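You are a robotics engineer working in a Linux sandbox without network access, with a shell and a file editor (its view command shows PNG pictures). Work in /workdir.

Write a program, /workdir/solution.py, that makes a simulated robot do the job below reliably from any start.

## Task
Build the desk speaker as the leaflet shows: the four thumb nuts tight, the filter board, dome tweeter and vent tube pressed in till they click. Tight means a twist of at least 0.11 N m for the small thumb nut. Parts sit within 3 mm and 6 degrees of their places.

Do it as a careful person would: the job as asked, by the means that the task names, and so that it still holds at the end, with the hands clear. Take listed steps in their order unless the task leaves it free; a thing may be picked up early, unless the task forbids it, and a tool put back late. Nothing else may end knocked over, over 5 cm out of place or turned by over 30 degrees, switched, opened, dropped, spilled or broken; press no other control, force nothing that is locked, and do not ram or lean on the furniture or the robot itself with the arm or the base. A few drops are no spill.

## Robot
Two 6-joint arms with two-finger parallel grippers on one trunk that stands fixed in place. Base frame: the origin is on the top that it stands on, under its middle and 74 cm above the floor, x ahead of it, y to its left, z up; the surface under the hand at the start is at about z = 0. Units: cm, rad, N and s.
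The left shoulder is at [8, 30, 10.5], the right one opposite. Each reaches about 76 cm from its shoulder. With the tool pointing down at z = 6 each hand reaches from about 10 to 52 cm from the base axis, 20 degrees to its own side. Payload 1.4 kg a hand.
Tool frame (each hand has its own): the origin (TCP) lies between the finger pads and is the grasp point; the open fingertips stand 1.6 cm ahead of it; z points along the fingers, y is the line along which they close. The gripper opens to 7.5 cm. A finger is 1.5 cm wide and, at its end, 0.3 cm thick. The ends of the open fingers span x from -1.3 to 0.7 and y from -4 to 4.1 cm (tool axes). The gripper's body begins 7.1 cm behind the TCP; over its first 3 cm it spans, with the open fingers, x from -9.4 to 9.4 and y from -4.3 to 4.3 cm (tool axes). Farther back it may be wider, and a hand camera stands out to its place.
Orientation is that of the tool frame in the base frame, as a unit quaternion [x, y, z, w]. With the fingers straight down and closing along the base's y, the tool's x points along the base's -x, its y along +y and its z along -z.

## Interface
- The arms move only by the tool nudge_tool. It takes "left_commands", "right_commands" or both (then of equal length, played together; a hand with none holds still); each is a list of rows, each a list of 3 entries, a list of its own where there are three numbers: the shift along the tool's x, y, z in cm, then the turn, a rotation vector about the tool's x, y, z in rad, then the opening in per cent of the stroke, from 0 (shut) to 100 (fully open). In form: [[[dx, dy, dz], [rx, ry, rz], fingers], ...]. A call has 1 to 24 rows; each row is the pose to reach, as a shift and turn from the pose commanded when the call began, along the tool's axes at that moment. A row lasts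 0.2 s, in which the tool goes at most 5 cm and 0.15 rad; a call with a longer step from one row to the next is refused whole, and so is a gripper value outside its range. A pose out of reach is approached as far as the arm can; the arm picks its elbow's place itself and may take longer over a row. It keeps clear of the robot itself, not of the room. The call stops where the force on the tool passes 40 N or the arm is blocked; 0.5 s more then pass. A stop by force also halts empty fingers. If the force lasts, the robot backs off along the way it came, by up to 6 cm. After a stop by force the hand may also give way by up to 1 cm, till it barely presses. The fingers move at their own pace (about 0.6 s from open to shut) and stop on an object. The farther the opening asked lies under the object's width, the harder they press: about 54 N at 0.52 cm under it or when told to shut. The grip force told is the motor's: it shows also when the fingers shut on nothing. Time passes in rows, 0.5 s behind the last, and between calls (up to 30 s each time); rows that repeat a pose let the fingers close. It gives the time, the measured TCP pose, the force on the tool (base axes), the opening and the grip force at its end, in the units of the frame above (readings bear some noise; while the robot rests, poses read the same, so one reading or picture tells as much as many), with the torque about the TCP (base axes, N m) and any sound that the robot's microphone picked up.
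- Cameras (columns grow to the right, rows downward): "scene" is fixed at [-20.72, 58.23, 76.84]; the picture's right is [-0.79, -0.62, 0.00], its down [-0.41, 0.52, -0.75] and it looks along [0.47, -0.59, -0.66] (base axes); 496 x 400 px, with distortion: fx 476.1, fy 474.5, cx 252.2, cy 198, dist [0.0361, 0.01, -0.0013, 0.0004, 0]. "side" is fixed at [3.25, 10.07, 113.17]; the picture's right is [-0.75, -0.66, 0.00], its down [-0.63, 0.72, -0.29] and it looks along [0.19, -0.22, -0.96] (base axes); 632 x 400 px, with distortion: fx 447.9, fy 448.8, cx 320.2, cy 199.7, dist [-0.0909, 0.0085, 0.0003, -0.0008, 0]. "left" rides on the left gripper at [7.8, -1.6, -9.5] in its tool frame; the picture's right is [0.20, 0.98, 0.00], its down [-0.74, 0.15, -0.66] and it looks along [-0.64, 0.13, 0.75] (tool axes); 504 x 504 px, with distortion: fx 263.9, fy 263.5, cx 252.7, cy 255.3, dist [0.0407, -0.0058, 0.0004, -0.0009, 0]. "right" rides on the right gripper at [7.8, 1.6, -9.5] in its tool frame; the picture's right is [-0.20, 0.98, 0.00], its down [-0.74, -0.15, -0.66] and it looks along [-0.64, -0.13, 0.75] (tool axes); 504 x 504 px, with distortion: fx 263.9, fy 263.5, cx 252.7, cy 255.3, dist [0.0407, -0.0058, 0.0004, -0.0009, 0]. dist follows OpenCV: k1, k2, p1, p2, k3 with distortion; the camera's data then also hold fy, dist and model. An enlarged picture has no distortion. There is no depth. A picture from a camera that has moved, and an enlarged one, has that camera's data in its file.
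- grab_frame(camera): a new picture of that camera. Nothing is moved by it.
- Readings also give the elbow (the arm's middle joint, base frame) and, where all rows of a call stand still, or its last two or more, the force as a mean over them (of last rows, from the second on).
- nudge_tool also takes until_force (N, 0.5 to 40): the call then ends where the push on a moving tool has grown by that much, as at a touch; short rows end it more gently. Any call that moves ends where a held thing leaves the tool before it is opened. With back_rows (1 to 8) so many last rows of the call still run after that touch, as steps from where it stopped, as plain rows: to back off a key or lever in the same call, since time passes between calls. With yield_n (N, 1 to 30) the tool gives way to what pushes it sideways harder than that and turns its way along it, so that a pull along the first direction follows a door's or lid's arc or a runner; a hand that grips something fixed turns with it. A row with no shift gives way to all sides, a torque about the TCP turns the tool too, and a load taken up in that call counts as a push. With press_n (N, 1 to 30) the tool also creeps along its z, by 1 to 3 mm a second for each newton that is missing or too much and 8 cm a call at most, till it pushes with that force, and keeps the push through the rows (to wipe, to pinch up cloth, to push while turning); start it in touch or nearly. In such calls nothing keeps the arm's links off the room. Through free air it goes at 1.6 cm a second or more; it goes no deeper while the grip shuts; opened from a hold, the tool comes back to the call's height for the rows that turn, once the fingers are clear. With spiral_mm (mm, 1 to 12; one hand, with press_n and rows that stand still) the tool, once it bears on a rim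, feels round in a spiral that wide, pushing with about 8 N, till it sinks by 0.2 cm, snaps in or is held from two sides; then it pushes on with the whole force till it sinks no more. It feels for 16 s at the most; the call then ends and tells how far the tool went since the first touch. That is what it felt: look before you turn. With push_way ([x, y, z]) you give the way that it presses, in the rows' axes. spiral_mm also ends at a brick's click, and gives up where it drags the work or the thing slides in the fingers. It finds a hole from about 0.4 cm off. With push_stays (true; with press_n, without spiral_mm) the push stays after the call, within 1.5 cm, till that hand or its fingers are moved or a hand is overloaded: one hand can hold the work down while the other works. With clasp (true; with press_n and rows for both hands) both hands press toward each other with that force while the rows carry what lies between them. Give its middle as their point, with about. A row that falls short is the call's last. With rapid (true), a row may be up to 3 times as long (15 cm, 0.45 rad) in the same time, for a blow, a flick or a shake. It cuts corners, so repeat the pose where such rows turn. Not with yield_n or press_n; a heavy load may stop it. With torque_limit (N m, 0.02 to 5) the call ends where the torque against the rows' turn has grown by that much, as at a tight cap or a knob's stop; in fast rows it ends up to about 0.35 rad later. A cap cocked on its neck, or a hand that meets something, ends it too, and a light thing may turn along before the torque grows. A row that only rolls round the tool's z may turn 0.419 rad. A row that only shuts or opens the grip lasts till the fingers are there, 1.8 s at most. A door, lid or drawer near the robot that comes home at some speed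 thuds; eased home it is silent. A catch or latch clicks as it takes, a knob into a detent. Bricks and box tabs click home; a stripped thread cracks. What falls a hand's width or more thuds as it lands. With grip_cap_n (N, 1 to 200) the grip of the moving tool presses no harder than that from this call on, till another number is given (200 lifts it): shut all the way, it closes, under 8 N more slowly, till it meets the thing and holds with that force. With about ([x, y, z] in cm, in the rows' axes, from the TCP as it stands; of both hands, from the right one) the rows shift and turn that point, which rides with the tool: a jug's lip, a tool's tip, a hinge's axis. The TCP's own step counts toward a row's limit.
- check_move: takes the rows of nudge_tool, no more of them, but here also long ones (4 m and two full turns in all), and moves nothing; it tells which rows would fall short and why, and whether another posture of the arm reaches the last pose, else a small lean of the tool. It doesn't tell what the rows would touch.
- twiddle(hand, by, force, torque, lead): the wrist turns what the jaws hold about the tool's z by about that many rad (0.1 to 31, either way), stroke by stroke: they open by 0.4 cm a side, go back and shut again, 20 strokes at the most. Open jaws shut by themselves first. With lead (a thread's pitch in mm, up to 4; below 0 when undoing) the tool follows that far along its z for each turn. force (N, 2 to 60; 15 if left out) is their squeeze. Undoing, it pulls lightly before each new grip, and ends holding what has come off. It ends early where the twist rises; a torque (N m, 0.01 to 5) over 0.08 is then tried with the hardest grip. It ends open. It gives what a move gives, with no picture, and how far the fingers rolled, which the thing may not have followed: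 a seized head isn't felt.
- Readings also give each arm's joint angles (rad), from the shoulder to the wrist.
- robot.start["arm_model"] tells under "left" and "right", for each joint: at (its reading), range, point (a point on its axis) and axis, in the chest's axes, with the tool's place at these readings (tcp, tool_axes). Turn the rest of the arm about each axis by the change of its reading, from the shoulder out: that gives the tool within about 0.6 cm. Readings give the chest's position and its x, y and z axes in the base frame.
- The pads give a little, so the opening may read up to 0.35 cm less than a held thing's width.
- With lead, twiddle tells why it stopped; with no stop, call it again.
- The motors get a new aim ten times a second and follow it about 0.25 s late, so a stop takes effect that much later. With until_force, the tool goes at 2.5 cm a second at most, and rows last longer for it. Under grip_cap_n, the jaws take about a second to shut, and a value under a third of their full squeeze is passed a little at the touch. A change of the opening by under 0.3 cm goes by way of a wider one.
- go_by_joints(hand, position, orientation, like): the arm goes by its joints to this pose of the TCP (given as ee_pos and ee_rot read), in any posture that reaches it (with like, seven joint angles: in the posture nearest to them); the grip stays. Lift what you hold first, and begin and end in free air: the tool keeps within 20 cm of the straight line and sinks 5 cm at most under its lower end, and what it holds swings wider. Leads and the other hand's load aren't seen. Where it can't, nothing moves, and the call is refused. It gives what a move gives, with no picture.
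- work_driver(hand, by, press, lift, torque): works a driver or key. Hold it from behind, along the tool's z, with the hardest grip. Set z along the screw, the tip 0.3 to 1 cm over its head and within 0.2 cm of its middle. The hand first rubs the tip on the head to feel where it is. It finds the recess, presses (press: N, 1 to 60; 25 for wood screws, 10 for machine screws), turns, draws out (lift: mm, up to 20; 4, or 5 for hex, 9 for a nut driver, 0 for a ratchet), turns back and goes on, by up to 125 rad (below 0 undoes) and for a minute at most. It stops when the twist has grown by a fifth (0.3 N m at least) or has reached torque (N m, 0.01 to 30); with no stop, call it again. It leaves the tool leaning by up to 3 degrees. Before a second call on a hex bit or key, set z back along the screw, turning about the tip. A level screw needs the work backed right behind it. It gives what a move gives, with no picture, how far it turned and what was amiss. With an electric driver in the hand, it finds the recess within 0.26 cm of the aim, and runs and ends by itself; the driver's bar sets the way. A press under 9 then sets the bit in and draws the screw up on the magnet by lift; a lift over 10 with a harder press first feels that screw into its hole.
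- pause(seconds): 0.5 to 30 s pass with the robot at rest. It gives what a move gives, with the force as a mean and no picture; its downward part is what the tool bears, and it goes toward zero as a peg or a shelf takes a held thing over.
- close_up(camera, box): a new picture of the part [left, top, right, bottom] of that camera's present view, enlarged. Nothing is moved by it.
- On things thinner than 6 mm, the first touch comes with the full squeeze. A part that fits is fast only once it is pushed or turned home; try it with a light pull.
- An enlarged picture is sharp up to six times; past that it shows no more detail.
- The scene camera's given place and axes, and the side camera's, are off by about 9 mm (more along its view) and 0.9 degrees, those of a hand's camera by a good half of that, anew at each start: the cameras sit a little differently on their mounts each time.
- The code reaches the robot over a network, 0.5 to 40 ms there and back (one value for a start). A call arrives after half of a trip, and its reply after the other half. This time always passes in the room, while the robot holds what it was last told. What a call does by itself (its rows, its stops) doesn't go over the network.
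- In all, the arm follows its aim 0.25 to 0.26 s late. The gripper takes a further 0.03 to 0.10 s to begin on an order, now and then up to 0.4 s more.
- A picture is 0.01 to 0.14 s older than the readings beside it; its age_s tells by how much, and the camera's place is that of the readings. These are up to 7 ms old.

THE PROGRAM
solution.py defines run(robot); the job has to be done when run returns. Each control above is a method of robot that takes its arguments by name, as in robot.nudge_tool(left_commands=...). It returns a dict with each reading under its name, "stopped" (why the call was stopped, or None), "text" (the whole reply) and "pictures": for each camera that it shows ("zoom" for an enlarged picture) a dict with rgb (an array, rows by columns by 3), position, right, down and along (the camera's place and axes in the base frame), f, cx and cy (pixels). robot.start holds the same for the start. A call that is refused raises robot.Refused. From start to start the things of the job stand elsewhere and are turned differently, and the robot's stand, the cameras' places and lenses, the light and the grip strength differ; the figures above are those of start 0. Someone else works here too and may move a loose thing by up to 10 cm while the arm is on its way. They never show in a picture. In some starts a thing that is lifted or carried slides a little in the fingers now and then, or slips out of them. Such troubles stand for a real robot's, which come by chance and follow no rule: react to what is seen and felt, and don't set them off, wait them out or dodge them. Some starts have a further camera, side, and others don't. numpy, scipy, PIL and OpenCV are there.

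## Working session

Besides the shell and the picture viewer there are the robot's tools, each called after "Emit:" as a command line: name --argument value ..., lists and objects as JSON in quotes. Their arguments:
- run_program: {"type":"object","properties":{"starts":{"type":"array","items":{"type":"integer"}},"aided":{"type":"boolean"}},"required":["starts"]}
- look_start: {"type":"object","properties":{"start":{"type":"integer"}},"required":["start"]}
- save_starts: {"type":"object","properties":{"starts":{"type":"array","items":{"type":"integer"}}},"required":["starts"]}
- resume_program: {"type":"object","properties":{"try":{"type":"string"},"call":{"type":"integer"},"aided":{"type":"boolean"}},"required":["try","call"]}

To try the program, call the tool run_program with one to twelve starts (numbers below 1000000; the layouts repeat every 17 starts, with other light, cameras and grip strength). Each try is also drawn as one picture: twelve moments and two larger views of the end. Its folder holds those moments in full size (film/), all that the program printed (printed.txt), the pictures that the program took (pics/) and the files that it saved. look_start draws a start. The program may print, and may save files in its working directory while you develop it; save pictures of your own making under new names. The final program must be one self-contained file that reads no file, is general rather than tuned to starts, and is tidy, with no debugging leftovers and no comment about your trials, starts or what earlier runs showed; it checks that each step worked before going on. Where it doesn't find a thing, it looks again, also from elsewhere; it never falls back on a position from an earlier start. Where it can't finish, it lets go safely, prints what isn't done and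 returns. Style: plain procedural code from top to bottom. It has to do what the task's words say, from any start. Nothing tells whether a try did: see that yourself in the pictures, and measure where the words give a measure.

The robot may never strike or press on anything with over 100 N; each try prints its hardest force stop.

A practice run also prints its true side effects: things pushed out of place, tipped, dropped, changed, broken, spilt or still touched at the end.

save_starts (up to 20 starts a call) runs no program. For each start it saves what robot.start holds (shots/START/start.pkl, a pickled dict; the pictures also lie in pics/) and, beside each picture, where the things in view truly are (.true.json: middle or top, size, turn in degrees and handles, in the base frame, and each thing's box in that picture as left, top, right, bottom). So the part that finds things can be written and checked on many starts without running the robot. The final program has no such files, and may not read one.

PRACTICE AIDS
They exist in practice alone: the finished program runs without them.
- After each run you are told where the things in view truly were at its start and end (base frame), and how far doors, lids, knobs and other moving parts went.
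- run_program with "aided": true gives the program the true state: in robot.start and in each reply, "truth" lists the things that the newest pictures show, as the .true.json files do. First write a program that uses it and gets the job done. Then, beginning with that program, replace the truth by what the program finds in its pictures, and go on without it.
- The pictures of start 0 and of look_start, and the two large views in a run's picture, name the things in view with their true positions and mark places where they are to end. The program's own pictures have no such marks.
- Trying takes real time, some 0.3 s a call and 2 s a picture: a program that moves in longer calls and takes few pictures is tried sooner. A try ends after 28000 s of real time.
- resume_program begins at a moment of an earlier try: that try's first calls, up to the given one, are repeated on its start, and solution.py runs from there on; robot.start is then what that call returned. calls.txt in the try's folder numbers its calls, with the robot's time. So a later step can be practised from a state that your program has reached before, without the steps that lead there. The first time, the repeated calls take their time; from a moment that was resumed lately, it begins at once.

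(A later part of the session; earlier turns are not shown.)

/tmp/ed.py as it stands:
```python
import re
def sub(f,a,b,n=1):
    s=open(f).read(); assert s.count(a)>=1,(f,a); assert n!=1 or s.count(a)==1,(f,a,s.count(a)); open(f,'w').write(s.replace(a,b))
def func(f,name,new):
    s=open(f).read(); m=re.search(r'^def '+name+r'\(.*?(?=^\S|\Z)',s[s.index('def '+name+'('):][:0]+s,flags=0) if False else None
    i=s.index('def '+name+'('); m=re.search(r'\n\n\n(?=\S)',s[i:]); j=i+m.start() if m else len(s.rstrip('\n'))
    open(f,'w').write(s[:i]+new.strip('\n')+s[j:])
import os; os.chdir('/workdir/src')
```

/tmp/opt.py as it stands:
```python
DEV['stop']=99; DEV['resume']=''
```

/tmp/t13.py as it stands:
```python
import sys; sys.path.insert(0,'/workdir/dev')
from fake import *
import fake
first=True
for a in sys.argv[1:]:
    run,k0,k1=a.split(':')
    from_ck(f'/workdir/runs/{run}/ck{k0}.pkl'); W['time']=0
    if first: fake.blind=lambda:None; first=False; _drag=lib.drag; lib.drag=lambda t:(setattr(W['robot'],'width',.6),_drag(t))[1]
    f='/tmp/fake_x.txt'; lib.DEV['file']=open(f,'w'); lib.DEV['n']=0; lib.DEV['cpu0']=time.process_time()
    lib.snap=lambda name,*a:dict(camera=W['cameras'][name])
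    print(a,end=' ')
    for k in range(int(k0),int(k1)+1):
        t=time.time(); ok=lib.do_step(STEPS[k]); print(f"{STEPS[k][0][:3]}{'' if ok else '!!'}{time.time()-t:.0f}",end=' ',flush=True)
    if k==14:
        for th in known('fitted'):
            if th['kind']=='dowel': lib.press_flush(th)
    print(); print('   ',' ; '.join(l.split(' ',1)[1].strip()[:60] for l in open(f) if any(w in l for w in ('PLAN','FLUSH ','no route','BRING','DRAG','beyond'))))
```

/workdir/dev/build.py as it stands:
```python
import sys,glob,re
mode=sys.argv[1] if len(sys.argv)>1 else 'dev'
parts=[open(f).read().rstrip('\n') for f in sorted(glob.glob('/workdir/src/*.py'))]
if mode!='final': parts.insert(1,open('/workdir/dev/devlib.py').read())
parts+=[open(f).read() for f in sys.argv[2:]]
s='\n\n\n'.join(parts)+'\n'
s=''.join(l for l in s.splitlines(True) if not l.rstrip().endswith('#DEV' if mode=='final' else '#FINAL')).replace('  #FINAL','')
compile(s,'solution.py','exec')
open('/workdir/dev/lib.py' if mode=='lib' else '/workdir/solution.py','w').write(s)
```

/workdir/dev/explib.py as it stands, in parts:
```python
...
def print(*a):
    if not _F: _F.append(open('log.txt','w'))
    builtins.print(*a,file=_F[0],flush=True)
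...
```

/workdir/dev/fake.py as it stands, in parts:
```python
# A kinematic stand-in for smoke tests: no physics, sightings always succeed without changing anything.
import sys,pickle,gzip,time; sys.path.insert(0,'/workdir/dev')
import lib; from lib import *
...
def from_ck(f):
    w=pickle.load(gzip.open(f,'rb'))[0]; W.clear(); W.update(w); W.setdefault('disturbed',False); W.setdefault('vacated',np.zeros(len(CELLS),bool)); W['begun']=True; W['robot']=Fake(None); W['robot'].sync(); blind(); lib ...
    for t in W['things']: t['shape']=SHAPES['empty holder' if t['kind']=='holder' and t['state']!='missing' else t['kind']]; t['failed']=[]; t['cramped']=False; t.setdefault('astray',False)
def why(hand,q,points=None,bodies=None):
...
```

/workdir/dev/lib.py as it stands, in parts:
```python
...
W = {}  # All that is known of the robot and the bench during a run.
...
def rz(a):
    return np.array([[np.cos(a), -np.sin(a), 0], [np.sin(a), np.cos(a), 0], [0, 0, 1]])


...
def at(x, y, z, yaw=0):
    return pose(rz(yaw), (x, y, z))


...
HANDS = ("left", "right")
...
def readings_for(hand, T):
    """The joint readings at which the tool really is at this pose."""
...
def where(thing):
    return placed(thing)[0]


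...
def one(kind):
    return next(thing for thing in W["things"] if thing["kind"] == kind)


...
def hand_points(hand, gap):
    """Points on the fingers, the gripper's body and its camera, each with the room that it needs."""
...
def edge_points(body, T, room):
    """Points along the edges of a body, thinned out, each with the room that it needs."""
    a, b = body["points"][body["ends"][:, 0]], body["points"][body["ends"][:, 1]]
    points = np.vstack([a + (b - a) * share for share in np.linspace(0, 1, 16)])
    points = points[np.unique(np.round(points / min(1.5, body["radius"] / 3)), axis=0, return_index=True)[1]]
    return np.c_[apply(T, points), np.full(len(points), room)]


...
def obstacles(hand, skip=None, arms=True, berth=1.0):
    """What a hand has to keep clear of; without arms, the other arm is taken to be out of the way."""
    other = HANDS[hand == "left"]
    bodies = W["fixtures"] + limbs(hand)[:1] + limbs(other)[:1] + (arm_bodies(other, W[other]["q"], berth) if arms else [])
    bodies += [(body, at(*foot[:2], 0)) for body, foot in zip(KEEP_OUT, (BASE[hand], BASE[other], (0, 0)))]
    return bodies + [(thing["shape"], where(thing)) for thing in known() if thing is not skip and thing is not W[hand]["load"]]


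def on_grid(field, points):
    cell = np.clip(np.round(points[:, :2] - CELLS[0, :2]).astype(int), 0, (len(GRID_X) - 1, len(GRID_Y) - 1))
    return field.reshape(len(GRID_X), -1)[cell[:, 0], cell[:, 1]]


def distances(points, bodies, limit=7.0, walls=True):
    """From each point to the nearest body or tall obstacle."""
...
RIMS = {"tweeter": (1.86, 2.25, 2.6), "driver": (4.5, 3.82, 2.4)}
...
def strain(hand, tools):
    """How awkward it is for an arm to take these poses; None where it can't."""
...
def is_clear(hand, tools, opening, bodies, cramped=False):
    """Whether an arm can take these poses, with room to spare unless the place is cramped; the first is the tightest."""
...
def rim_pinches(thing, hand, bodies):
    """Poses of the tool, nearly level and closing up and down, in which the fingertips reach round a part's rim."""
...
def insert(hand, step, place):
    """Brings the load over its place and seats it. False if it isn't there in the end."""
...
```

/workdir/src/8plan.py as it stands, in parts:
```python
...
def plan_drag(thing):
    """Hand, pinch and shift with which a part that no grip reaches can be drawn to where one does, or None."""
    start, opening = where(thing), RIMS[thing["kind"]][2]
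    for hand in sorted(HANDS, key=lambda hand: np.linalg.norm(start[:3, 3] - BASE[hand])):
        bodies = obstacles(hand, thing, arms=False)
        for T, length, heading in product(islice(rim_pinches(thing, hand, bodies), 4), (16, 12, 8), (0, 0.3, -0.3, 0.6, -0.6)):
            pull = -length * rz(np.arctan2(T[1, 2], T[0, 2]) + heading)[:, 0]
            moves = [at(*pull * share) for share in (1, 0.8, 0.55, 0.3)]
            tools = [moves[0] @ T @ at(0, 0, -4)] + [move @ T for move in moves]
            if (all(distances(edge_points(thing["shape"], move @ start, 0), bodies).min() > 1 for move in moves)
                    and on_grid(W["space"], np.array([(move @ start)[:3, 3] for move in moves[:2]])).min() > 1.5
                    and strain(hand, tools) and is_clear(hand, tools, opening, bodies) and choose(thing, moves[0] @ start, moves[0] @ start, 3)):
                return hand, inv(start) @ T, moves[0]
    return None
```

```bash
cd /workdir; cat src/7survey.py; sed -n 330,451p src/9job.py
```

```text
# ---------------------------------------------------------------- getting to know the arms and the bench

# The seconds after which the job is given up.
PATIENCE = 2400
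# Reach, height, tilt and roll of the tool when its camera scans the bench.
LOOKOUTS = [(30, 22, 0.4, 0), (24, 15, 0.05, 0), (36, 24, 0.5, 0), (46, 21, 0.55, 0), (17, 14, 0, 0)]
LOOKOUTS += [(reach, height, tilt, k * roll) for k in SIDES for reach, height, tilt, roll in
             ((30, 15, 0.08, 1.9), (40, 18, 0.25, 1.3), (32, 20, 0.3, 0.9), (46, 14, 0.3, 1.6), (50, 18, 0.5, 1.5), (58, 14, 0.7, 1.5))]


def unhidden(eye, points, bodies):
    """Which points can be seen from a place."""
    return cast([(body, at(*-eye) @ T) for body, T in bodies], points - eye)[0] > 0.98


def lookouts(hand, worth, points, done, screens):
    """Clear postures for looking, best first by the worth of the points that come into view."""
    lens, found = dict(focal=264.0, centre=252.0), []
    for turn in np.arange(-2.1, 2.11, 0.3):
        for lookout in LOOKOUTS:
            q = posture(hand, turn, *lookout)
            if joint_room(q) > 0.03 and all(np.abs(q - other).max() > 0.35 for other in done):
                camera = true_chain(hand, q)[0][-1] @ camera_mount(hand)
                seen = apply(inv(camera), points)
                u, v = project(lens, seen).T
                shown = (seen[:, 2] > 5) & (u > 20) & (u < 484) & (v > 20) & (v < np.interp(np.abs(u - 270), (60, 110, 190), (330, 250, 310)))
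                shown[shown] = unhidden(camera[:3, 3], points[shown], screens)
                gain = worth[shown] @ np.interp(264 / np.linalg.norm(seen[shown], axis=1), (2.5, 6), (0, 1))
                found.append((gain / (1 + 0.08 * np.abs(q - W[hand]["q"]).sum()), q))
    body, bodies = riding_points(hand), obstacles(hand, arms=False)
    for gain, q in sorted(found, key=lambda entry: -entry[0]):
        under = apply(chain(hand, q)[-1], body[:, :3])
        if on_grid(W["sighted"] | (np.abs(CELLS[:, 1]) < 36) & (CELLS[:, 0] < 45), under).mean() > 0.6 and clearance(hand, [q], body, bodies)[0] > 1.8:
            yield gain, q


def scan(hand, offers, done):
    """Goes to the first of these lookouts that can be reached and takes in what is seen from there."""
    use(hand)
    for gain, q in offers:
        done.append(q)
        if travel(hand, q, (1.0,)):
            note("scan", hand, gain)  #DEV
            observe(snap(hand))
            return


def find_fingers(hand):
    """Learns how the camera sits on its mount from the fingers in its picture, trying them at several distances."""
    arm, backdrop = W[hand], [(SHAPES["backdrop"], np.eye(4))]
    for opening, depths in ((7.4, np.arange(-2, 2.1, 0.15)), (2.5, (-0.1, 0, 0.1))):
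        set_fingers(hand, opening)
        view = snap(hand, apply(where(arm), [(x, y * (opening / 2 + 1.5), z) for x, z in ((0.7, 3), (0.7, -4), (-4, -3)) for y in SIDES]))
        (T, _, cov), fits = relative(view["camera"], arm), []
        for _ in range(2):
            start = refine(view, arm["shape"], search(view, arm["shape"], T, 2 * cov, backdrop), T, cov, backdrop)[0]
            tips = apply(start, (0, 0, 1.2))
            fits += [refine(view, arm["shape"], at(*tips * d / np.linalg.norm(tips)) @ start, T, cov, backdrop) for d in depths]
        fitted, information, share = max(fits, key=lambda fit: fit[2])
        note("fingers", hand, f"share {share:.2f}", untwist(inv(T) @ fitted)[:3])  #DEV
        if share > 0.3:
            fuse(view["camera"], arm, fitted, information)


def overlook():
    """Checks the big things with the fixed cameras."""
    for name in W["cameras"]:
        if name not in HANDS:
            observe(snap(name), LANDMARKS)


def study(hand, things, done):
    """Looks at things from one more posture."""
    points = np.vstack([around(thing, 0) for thing in things] or [CELLS[::50]])
    scan(hand, list(islice(lookouts(hand, np.ones(len(points)), points, done, []), 12)), done)


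def calibrate():
    """Finds the big things, and learns each arm's faults by looking at them from several postures."""
    overlook()
    for hand in HANDS:
        view = snap(hand)
        note_bench(view, unexplained(view))
    for hand in HANDS:
        travel(hand, posture(hand, 0, 28, 14, 0.05))
        land(hand, where(W[hand]))
        find_fingers(hand)
        park(hand)
    for hand in HANDS:
        done = []
        for _ in range(3):
            study(hand, [thing for thing in known("loose") if thing["kind"] in LANDMARKS], done)
    use(None)
    overlook()


def likely_places():
    """Points spread over the bench by how likely it is that a missing thing lies there, and the worth of each."""
    reach = np.min([np.linalg.norm(CELLS - BASE[hand], axis=1) for hand in HANDS], 0)
    company = np.min([np.linalg.norm(CELLS - where(thing)[:3, 3], axis=1) for thing in known()] + [reach + 10], 0)
    near_mat = cv2.dilate(W["bare"].reshape(len(GRID_X), -1).astype(np.uint8), np.ones((7, 7))).ravel() > 0
    vacant = distances(CELLS + (0, 0, 0.5), obstacles("left", arms=False), 1.0) > 0.3
    total = np.cumsum(W["unseen"] * (reach < 85) * vacant * np.where(near_mat, 1, 0.25 * ~W["sighted"]) * (0.3 + np.exp(-company / 15)))
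    return np.full(300, total[-1] / 300), CELLS[np.searchsorted(total, np.arange(0.5, 300) * total[-1] / 300)] + (0, 0, 0.5)


def best_tile(name, worth, points, done):
    """The place in a fixed camera's view that is most worth enlarging, and that worth."""
    camera = W["cameras"][name]
    seen = apply(inv(where(camera)), points)
    shown = in_view(camera, project(camera, seen), 0) & (cast(scene_of(dict(camera=camera)), seen)[0] > 0.98)
    for middle in done:
        shown &= np.abs(points - middle).max(1) > 14
    gains = (np.abs(points[:, None] - points).max(2) < 14) @ (worth * shown)
    return gains.max(), points[gains.argmax()]


def survey(wanted, looks=24):
    """Looks where the bench has been seen least, with whichever camera shows that best, until wanted() holds."""
    done = {name: [] for name in W["cameras"]}
    for _ in range(looks):
        if wanted() or W["time"] > PATIENCE:
            break
        worth, points = likely_places()
        offers = {name: list(islice(lookouts(name, worth, points, done[name], obstacles(name, arms=False)), 5)) if name in HANDS
                  else [best_tile(name, worth, points, done[name])] for name in done}
        ease = {name: 3 if name not in HANDS else 1.3 if name == W["working"] else 1 for name in done}
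        name = max(done, key=lambda name: ease[name] * offers[name][0][0] if offers[name] else 0)
        if name in HANDS:
            scan(name, offers[name], done[name])
        else:
            note("tile", name, *offers[name][0])  #DEV
            done[name].append(offers[name][0][1])
            observe(snap(name, done[name][-1] + [(13 * a, 13 * b, 0) for a, b in CORNERS]))
    return wanted()
    spare["astray"], W["unseen"] = True, np.maximum(W["unseen"], 0.5)
    return survey(lambda: spare["state"] != "missing", 16)


def next_move(step, cramped):
    """The handiest part for a step that can be moved toward its place, and the way to do it; None if there is none."""
    goal = where(one(step[1])) @ at(*step[2])
    for thing in sorted(loose(step[0]), key=lambda thing: np.linalg.norm(where(thing)[:3, 3] - goal[:3, 3]) + 15 * len(thing["failed"])):
        thing["cramped"] = cramped
        if thing["on"] is None:
            thing["T"] = at(0, 0, max(0, -apply(where(thing), thing["shape"]["points"])[:, 2].min())) @ thing["T"]
        way = plan(thing, goal, step[3])
        if step[0] == "dowel" and is_lying(thing) and not (way and way["final"]):
            T = where(thing) @ pose(ry(np.pi) @ rz(np.pi), (0, 0, 3))
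            put(thing, None, T, resting(T, 0.3, 0.1))
            way = plan(thing, goal, step[3])
        note("PLAN", step[0], way and (way["hand"], GRIPS[step[0]].index(way["way"][0]), round(np.degrees(way["way"][1])), way["way"][2], way["final"], round(float(way["cost"]), 2)), cramped * "cramped")  #DEV
        if way:
            return thing, way
    return None


def do_step(step):
    """Fetches a part and fits it, beginning anew where that fails."""
    kind, host, stuck, studied = step[0], one(step[1]), 0, {hand: [] for hand in HANDS}
    overlook()
    if not known("fitted"):
        bring_near(host)
    for attempt in range(14):
        if attempt in (6, 10):
            find_another(kind)
        if W["time"] > PATIENCE or not survey(lambda: host["state"] != "missing" and loose(kind)):
            return False
        move = next_move(step, False)
        if not move and any(drag(thing) for thing in loose(kind)):
            continue
        move = move or next_move(step, True)
        if not move:
            stuck += 1
            if stuck < 3:
                for hand in HANDS:
                    study(hand, loose(kind), studied[hand])
            elif not find_another(kind):
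                return False
            continue
        thing, way = move
        hand, place = way["hand"], inv(where(host)) @ way["goal"]
        if take(thing, way) and (insert(hand, step, place) if way["final"] else set_down(hand, way["goal"])):
            if way["final"] and (kind != "nut" or tighten(thing, at(*step[2]) @ at(0, 0, -0.5))):
                return True
            if thing["state"] == "fitted":
                return False
            thing["failed"] = []
        elif W[hand]["load"] and not put_away(hand):
            return False
    return False


def press_flush(dowel):
    """Presses on a dowel with shut fingers, since it can work its way up while the baffle is pushed and twisted."""
    proud = at(0, 0, 1.4) @ where(dowel)
    way = choose(dowel, proud, proud, 2)
    note("FLUSH", way and (way["hand"], round(np.degrees(way["way"][1]))))  #DEV
    if way is None:
        return
    hand = way["hand"]
    use(hand)
    W[hand]["opening"] = 0.1
    if not travel(hand, readings_for(hand, at(0, 0, 2) @ proud @ way["grip"])):
        return
    find_work(hand)
    T = at(0, 0, 1) @ where(dowel) @ way["grip"]
    for force in (7, 12):
        settle(hand, at(0, 0, 0.9) @ T, (0, 0, 1.6), 0.12, 2)
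        bear_down(hand, T, force)
        off = apply(where(W[hand]), (0, 0, 1.6)) - apply(T, (0, 0, 1.6))
        note("FLUSHED", force, off)  #DEV
        shift(hand, at(0, 0, 1.4) @ T, 0.6)
        if off[2] < 0.15:
            break
    rise(hand, 1)


def get_ready(robot):
    """Calibrates and finds the parts. A thing moved meanwhile would pass for a fault of the arms, so then it starts over."""
    for _ in range(3):
        begin(robot)
        calibrate()
        if not W["disturbed"]:
            break
    survey(lambda: not known("missing"), 14)
    W["begun"] = True


def clear_hands():
    """Puts down whatever is still held and lifts the hands away."""
    for hand in HANDS:
        if W[hand]["load"] and not put_away(hand):
            print("The", W[hand]["load"]["kind"], "is still in the", hand, "hand: there is no safe place for it within reach.")
    use(None)


def run(robot):
    done = 0
    try:
        if resumed(robot): done = W["step"]  #DEV
        if not DEV["resume"]: get_ready(robot)  #DEV
        get_ready(robot)  #FINAL
        while done < len(STEPS) and do_step(STEPS[done]):  #FINAL
        while done < min(len(STEPS), DEV["stop"]) and (done in DEV["skip"].get(START, ()) or checkpoint(done) or do_step(STEPS[done]) or go_on(done)):  #DEV
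            done += 1
        for thing in known("fitted"):
            if thing["kind"] == "dowel" and done == len(STEPS):
                press_flush(thing)
        clear_hands()
    except (robot.Refused, np.linalg.LinAlgError) as error:
        print("Stopped:", error)
        note("FAILED", "exception", __import__("traceback").format_exc())  #DEV
        clear_hands()
    finally:  #DEV
        note_end()  #DEV
    print("The speaker is built." if done == len(STEPS) else "Not done: " + ", ".join(step[0] for step in STEPS[done:]) + ".")
```

```bash
cd /workdir; cat > /tmp/t15.py <<'E'
import sys; sys.path.insert(0,'/workdir/dev')
from fake import *
import fake
for a in sys.argv[1:]:
    run,k0=a.split(':')
    from_ck(f'/workdir/runs/{run}/ck{k0}.pkl'); W['time']=0
    th=one('driver'); print(a,th['state'],where(th)[:3,3].round(1))
    start, opening = where(th), RIMS['driver'][2]
    for hand in HANDS:
        bodies = obstacles(hand, th, arms=False)
        t0=time.time()
        ps=list(rim_pinches(th,hand,bodies)); print(' ',hand,len(ps))
        for T in ps:
            out=[]
            for length in (16,12,8):
              s=''
              for heading in (0, 0.3, -0.3, 0.6, -0.6,0.9,-0.9):
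                pull = -length * rz(np.arctan2(T[1, 2], T[0, 2]) + heading)[:, 0]
                moves = [at(*pull * share) for share in (1, 0.8, 0.55, 0.3)]
                tools = [moves[0] @ T @ at(0, 0, -4)] + [move @ T for move in moves]
                if not all(distances(edge_points(th["shape"], move @ start, 0), bodies).min() > 1 for move in moves): s+='b'; continue
                if not on_grid(W["space"], np.array([(move @ start)[:3, 3] for move in moves[:2]])).min() > 1.5: s+='s'; continue
                if not strain(hand,tools): s+='r'; continue
                if not is_clear(hand, tools, opening, bodies):
                    s+='c' if not is_clear(hand, tools, opening, bodies,True) else 'k'
                    if T is ps[0] and heading==0: print('      ',length,[why(hand,readings_for(hand,x),hand_points(hand,opening),bodies)[0] for x in tools[:2]])
                    continue
                s+='?'
              out.append(s)
            print('    pitch',round(np.degrees(np.arcsin(-T[2,2]))),'side',int(np.sign(T[2,1])),'bear',round(np.degrees(np.arctan2(T[1,2],T[0,2]))),' '.join(out))
        print(time.time()-t0)
E
timeout 500 python3 /tmp/t15.py 020_start155:8
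```

```text
020_start155:8 loose [75.2  7.6  0. ]
  left 24
       16 [(-3.7, 'arm', 'baffle', array([38., 15., 10.])), (-3.7, 'arm', 'baffle', array([38., 15., 10.]))]
    pitch 19 side 1 bear -18 ccckccc ssscccc ssscskc
    pitch 19 side -1 bear -18 ccccccc sssccck ssscsc?
    pitch 19 side 1 bear -25 ccccccc sscsccc sssssc?
    pitch 19 side -1 bear -25 cccckc? sscskc? sssssc?
    pitch 19 side 1 bear -11 ckccccc ssscccc ssskscs
    pitch 19 side -1 bear -11 ccccccc ssscccc ssscscs
    pitch 22 side 1 bear -18 ccckcck ssskcc? sssksk?
    pitch 22 side -1 bear -18 cccccc? sssc?c? sss?s??
    pitch 22 side 1 bear -25 cccccc? sscskc? sssssk?
    pitch 22 side -1 bear -25 cccc?c? ss?s?k? sssss??
    pitch 22 side 1 bear -11 c?ccccc sssccc? sssksks
    pitch 22 side -1 bear -11 cccccck sssccc? sss?s?s
    pitch 25 side 1 bear -18 ckc??c? sssk?c? sss?s??
    pitch 25 side -1 bear -18 cckc?k? sssk??? sss?s??
    pitch 25 side 1 bear -25 ccck?k? ss?s?k? sssss??
    pitch 25 side -1 bear -25 kc?c?k? ss?s??? sssss??
    pitch 25 side 1 bear -11 k?cccc? sssckk? sssks?s
    pitch 25 side -1 bear -11 ccc??c? sssk??? sss?s?s
    pitch 28 side 1 bear -18 c?c??c? sssk?c? sss?s??
    pitch 28 side -1 bear -18 kckk??? sss???? sss?s??
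    pitch 28 side 1 bear -25 cck???? ss?s?k? sssss??
    pitch 28 side -1 bear -25 ?k?k??? ss?s??? sssss??
    pitch 28 side 1 bear -11 ??cckc? sssc?c? sssks?s
    pitch 28 side -1 bear -11 cck??c? sss???? sss?s?s
16.10785174369812
  right 22
       16 [(0.6, 'tool', 'holder', array([51., -5.,  4.])), (0.0, 'tool', 'holder', array([48., -4.,  5.]))]
       12 [(0.4, 'tool', 'holder', array([50., -5.,  4.])), (0.1, 'tool', 'holder', array([52., -2.,  5.]))]
       8 [(0.9, 'tool', 'holder', array([47., -4.,  6.])), (-1.0, 'tool', 'holder', array([49., -1.,  4.]))]
    pitch 19 side 1 bear 28 kkcscsc cks?s?s kks?s?s
    pitch 19 side -1 bear 28 cccsksc ccscs?s ccsks?s
    pitch 19 side 1 bear 22 ckcscsk cksks?s kksks?s
    pitch 19 side -1 bear 22 ccksksc ccscsks kcscsks
    pitch 19 side 1 bear 35 kscscsc k?c?s?s c?k?s?s
    pitch 19 side -1 bear 35 cscscsc ckcks?s ckcks?s
    pitch 22 side 1 bear 28 kkcscsk kks?s?s kks?s?s
    pitch 22 side -1 bear 28 cccsksc ccsks?s kksks?s
    pitch 22 side 1 bear 22 ckcsksk cksks?s kksks?s
    pitch 22 side -1 bear 22 ccksksc ccscsks kksks?s
    pitch 22 side 1 bear 35 kscscsc k?k?s?s k?k?s?s
    pitch 22 side -1 bear 35 cscscsk ckc?s?s kkkks?s
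    pitch 25 side 1 bear 28 ??cscs? ??s?s?s ??s?s?s
    pitch 25 side -1 bear 28 cccs?sk cks?s?s ??s?s?s
    pitch 25 side 1 bear 22 c?csks? c?s?s?s ??s?s?s
    pitch 25 side -1 bear 22 cc?sksc cks?s?s ??s?s?s
    pitch 25 side 1 bear 35 ?scscsk ????s?s ????s?s
    pitch 25 side -1 bear 35 cscscsk ckc?s?s ????s?s
    pitch 28 side 1 bear 28 ??cscs? ??s?s?s ??s?s?s
    pitch 28 side -1 bear 28 cccs?sk cks?s?s ??s?s?s
    pitch 28 side 1 bear 22 c?csks? c?s?s?s ??s?s?s
    pitch 28 side -1 bear 35 cscscs? ckc?s?s ????s?s
15.007856845855713
```

```bash
cd /workdir; python3 - <<'E'
exec(open('/tmp/ed.py').read())
sub('8plan.py','product(islice(rim_pinches(thing, hand, bodies), 4), (16, 12, 8)','product(rim_pinches(thing, hand, bodies), (16, 12, 8)')
E
cd /workdir; python3 dev/build.py lib; (timeout 280 python3 /tmp/t13.py 020_start155:8:8 020_start172:8:8 > /tmp/o1.txt 2>&1 &) ; timeout 280 python3 /tmp/t13.py 019_start138:8:8 020_start155:14:14 020_start172:14:14; sleep 5; cat /tmp/o1.txt
```

```text
019_start138:8:8 dri4 
    PLAN driver None ; DRAG driver ('left', array([-6.  ,  5.29, -0.  ])) ; PLAN driver ('left', 0, 48, 23, False, 2.19) ; PLAN driver ('left', 0, 0, 17, True, 0.63)
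020_start155:14:14 twe3 
    PLAN driver None ; DRAG driver ('left', array([-4.1 ,  6.87, -0.  ])) ; PLAN driver ('left', 0, 56, 23, False, 2.45) ; PLAN driver ('left', 0, 8, 18, True, 0.66) ; FLUSH ('left', 0) ; FLUSH ('left', 0) ; FLUSH ('left', 0) ; FLUSH ('left', 0)
020_start172:14:14 twe2 
    PLAN tweeter None ; DRAG tweeter ('right', array([-15.98,  -0.8 ,  -0.  ])) ; PLAN tweeter ('right', 0, 36, 0, False, 1.35) ; PLAN tweeter ('left', 0, 16, 18, True, 1.03) ; FLUSH ('left', 0) ; FLUSH ('left', 0) ; FLUSH ('left', 0) ; FLUSH ('left', 0)
020_start155:8:8 dri7 
    PLAN tweeter None ; DRAG tweeter ('right', array([-15.98,  -0.8 ,  -0.  ])) ; PLAN driver ('left', 0, 0, 17, True, 0.63)
020_start172:8:8 dri6 
    PLAN driver None ; DRAG driver ('left', array([-4.1 ,  6.87, -0.  ])) ; PLAN driver ('left', 0, 56, 23, False, 2.45) ; PLAN driver ('left', 0, 8, 18, True, 0.66) ; FLUSH ('left', 0) ; FLUSH ('left', 0)
```

```bash
cd /workdir; grep -H "DRAG\|PLAN driver" runs/020_start172/log.txt runs/019_start138/log.txt runs/020_start155/log.txt | cut -c1-170; for r in runs/01[5-8]*; do grep -H "DRAG" $r/log.txt; done | cut -c1-170; timeout 280 python3 /tmp/t13.py 020_start155:8:8 020_start172:8:8 020_start155:14:14
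```

```text
runs/020_start172/log.txt:[351] PLAN driver None 
runs/020_start172/log.txt:[351] DRAG driver ('left', array([-4.1 ,  6.87, -0.  ]))
runs/020_start172/log.txt:[368] PLAN driver ('left', 0, 56, 23, True, 1.82) 
runs/020_start172/log.txt:[442] PLAN driver ('left', 0, 8, 18, True, 1.08) 
runs/020_start172/log.txt:[684] DRAG tweeter ('right', array([-15.98,  -0.8 ,  -0.  ]))
runs/019_start138/log.txt:[356] PLAN driver None 
runs/019_start138/log.txt:[356] DRAG driver ('left', array([-6.  ,  5.29, -0.  ]))
runs/019_start138/log.txt:[369] PLAN driver ('left', 0, 48, 23, True, 1.65) 
runs/019_start138/log.txt:[441] PLAN driver ('left', 0, 8, 18, True, 1.04) 
runs/019_start138/log.txt:[683] DRAG tweeter ('right', array([-15.97,  -0.91,  -0.  ]))
runs/020_start155/log.txt:[350] PLAN driver None 
runs/020_start155/log.txt:[350] DRAG driver ('right', array([ -7.3 , -14.24,  -0.  ]))
runs/020_start155/log.txt:[366] PLAN driver ('right', 0, 56, 2, True, 2.1) 
runs/020_start155/log.txt:[371] PLAN driver ('right', 0, 56, 3, True, 3.37) 
runs/020_start155/log.txt:[376] PLAN driver ('right', 0, 56, 1, True, 4.35) 
runs/020_start155/log.txt:[457] PLAN driver ('left', 0, 8, 21, True, 0.99) 
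runs/020_start155/log.txt:[462] PLAN driver ('left', 0, 0, 5, True, 1.27) 
runs/020_start155/log.txt:[464] PLAN driver ('left', 0, 8, 3, True, 1.18) 
runs/020_start155/log.txt:[687] DRAG tweeter ('right', array([-15.98,  -0.8 ,  -0.  ]))
runs/017_start104/log.txt:[474] DRAG driver ('left', array([-16.  ,   0.19,  -0.  ]))
runs/017_start104/log.txt:[740] DRAG tweeter ('right', array([-15.98,  -0.83,  -0.  ]))
runs/017_start98/log.txt:[269] DRAG dowel False
runs/017_start98/log.txt:[292] DRAG dowel False
runs/017_start98/log.txt:[625] DRAG tweeter ('right', array([-15.97,  -0.97,  -0.  ]))
runs/018_start106/log.txt:[288] DRAG dowel False
runs/018_start115/log.txt:[792] DRAG nut False
runs/018_start115/log.txt:[858] DRAG tweeter ('right', array([-15.96,  -1.08,  -0.  ]))
runs/018_start116/log.txt:[207] DRAG dowel False
runs/018_start121/log.txt:[478] DRAG driver ('left', array([-15.33,  -4.6 ,  -0.  ]))
runs/018_start121/log.txt:[809] DRAG tweeter ('right', array([-15.98,  -0.79,  -0.  ]))
runs/018_start121/log.txt:[821] DRAG tweeter ('right', array([-15.98,  -0.82,  -0.  ]))
020_start155:8:8 dri5 
    PLAN driver None ; DRAG driver ('left', array([-7.33,  9.5 , -0.  ])) ; PLAN driver ('left', 0, 44, 23, False, 2.05) ; PLAN driver ('left', 0, 0, 17, True, 0.63)
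020_start172:8:8 dri4 
    PLAN driver None ; DRAG driver ('left', array([-4.1 ,  6.87, -0.  ])) ; PLAN driver ('left', 0, 56, 23, False, 2.45) ; PLAN driver ('left', 0, 8, 18, True, 0.66)
020_start155:14:14 twe2 
    PLAN tweeter None ; DRAG tweeter ('right', array([-15.98,  -0.8 ,  -0.  ])) ; PLAN tweeter ('right', 0, 36, 0, False, 1.33) ; PLAN tweeter ('left', 0, 0, 14, True, 0.6) ; FLUSH ('left', 0) ; FLUSH ('left', 0) ; FLUSH ('left', 0) ; FLUSH ('left', 0)
```

```bash
cd /workdir; cat dev/go.sh; dev/go.sh; rm -rf /tmp/src_021; cp -r src /tmp/src_021; python3 -m py_compile solution.py; grep -n "^DEV\b\|^DEV =" -A3 solution.py | head
```

```text
#!/bin/bash
# go.sh [stop] [resume pickle]  -> dev build
echo "DEV['stop']=${1:-99}; DEV['resume']='$2'" > /tmp/opt.py
cd /workdir && python3 dev/build.py dev /tmp/opt.py ${@:3}
66:DEV = dict(file=None, calls=[], n=0, pics=0, truth={}, save=True, t0=time.time(), cpu0=time.process_time(), max_calls=1400, max_pics=560, max_cpu=900, max_wall=3600)
67-class Budget(BaseException): pass
68-SHORT={'desk speaker cabinet':'cabinet','damping ring':'ring','window brace':'brace','walnut dowel':'dowel','front baffle':'baffle','bass driver':'driver','filter board':'board','small thumb nut':'nut','dome tweeter':'tweeter','bass vent tube':'tube'}
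69-def note(*a):
--
81:DEV['skip'] = {}; DEV['fits'] = []
82-def note_fit(view, thing, T, best, blur, cov, others):
83-    keep_fit(dict(n=DEV['n'], pic=view['pic'], camera=view['camera']['name'], balance=view['balance'], kind=thing['kind'], state=thing.get('state'), body=thing['shape'], T=T, cov=cov, others=others, fitted=best[1], share=best[0]))
84-    d = untwist(inv(T) @ best[1])
--
```

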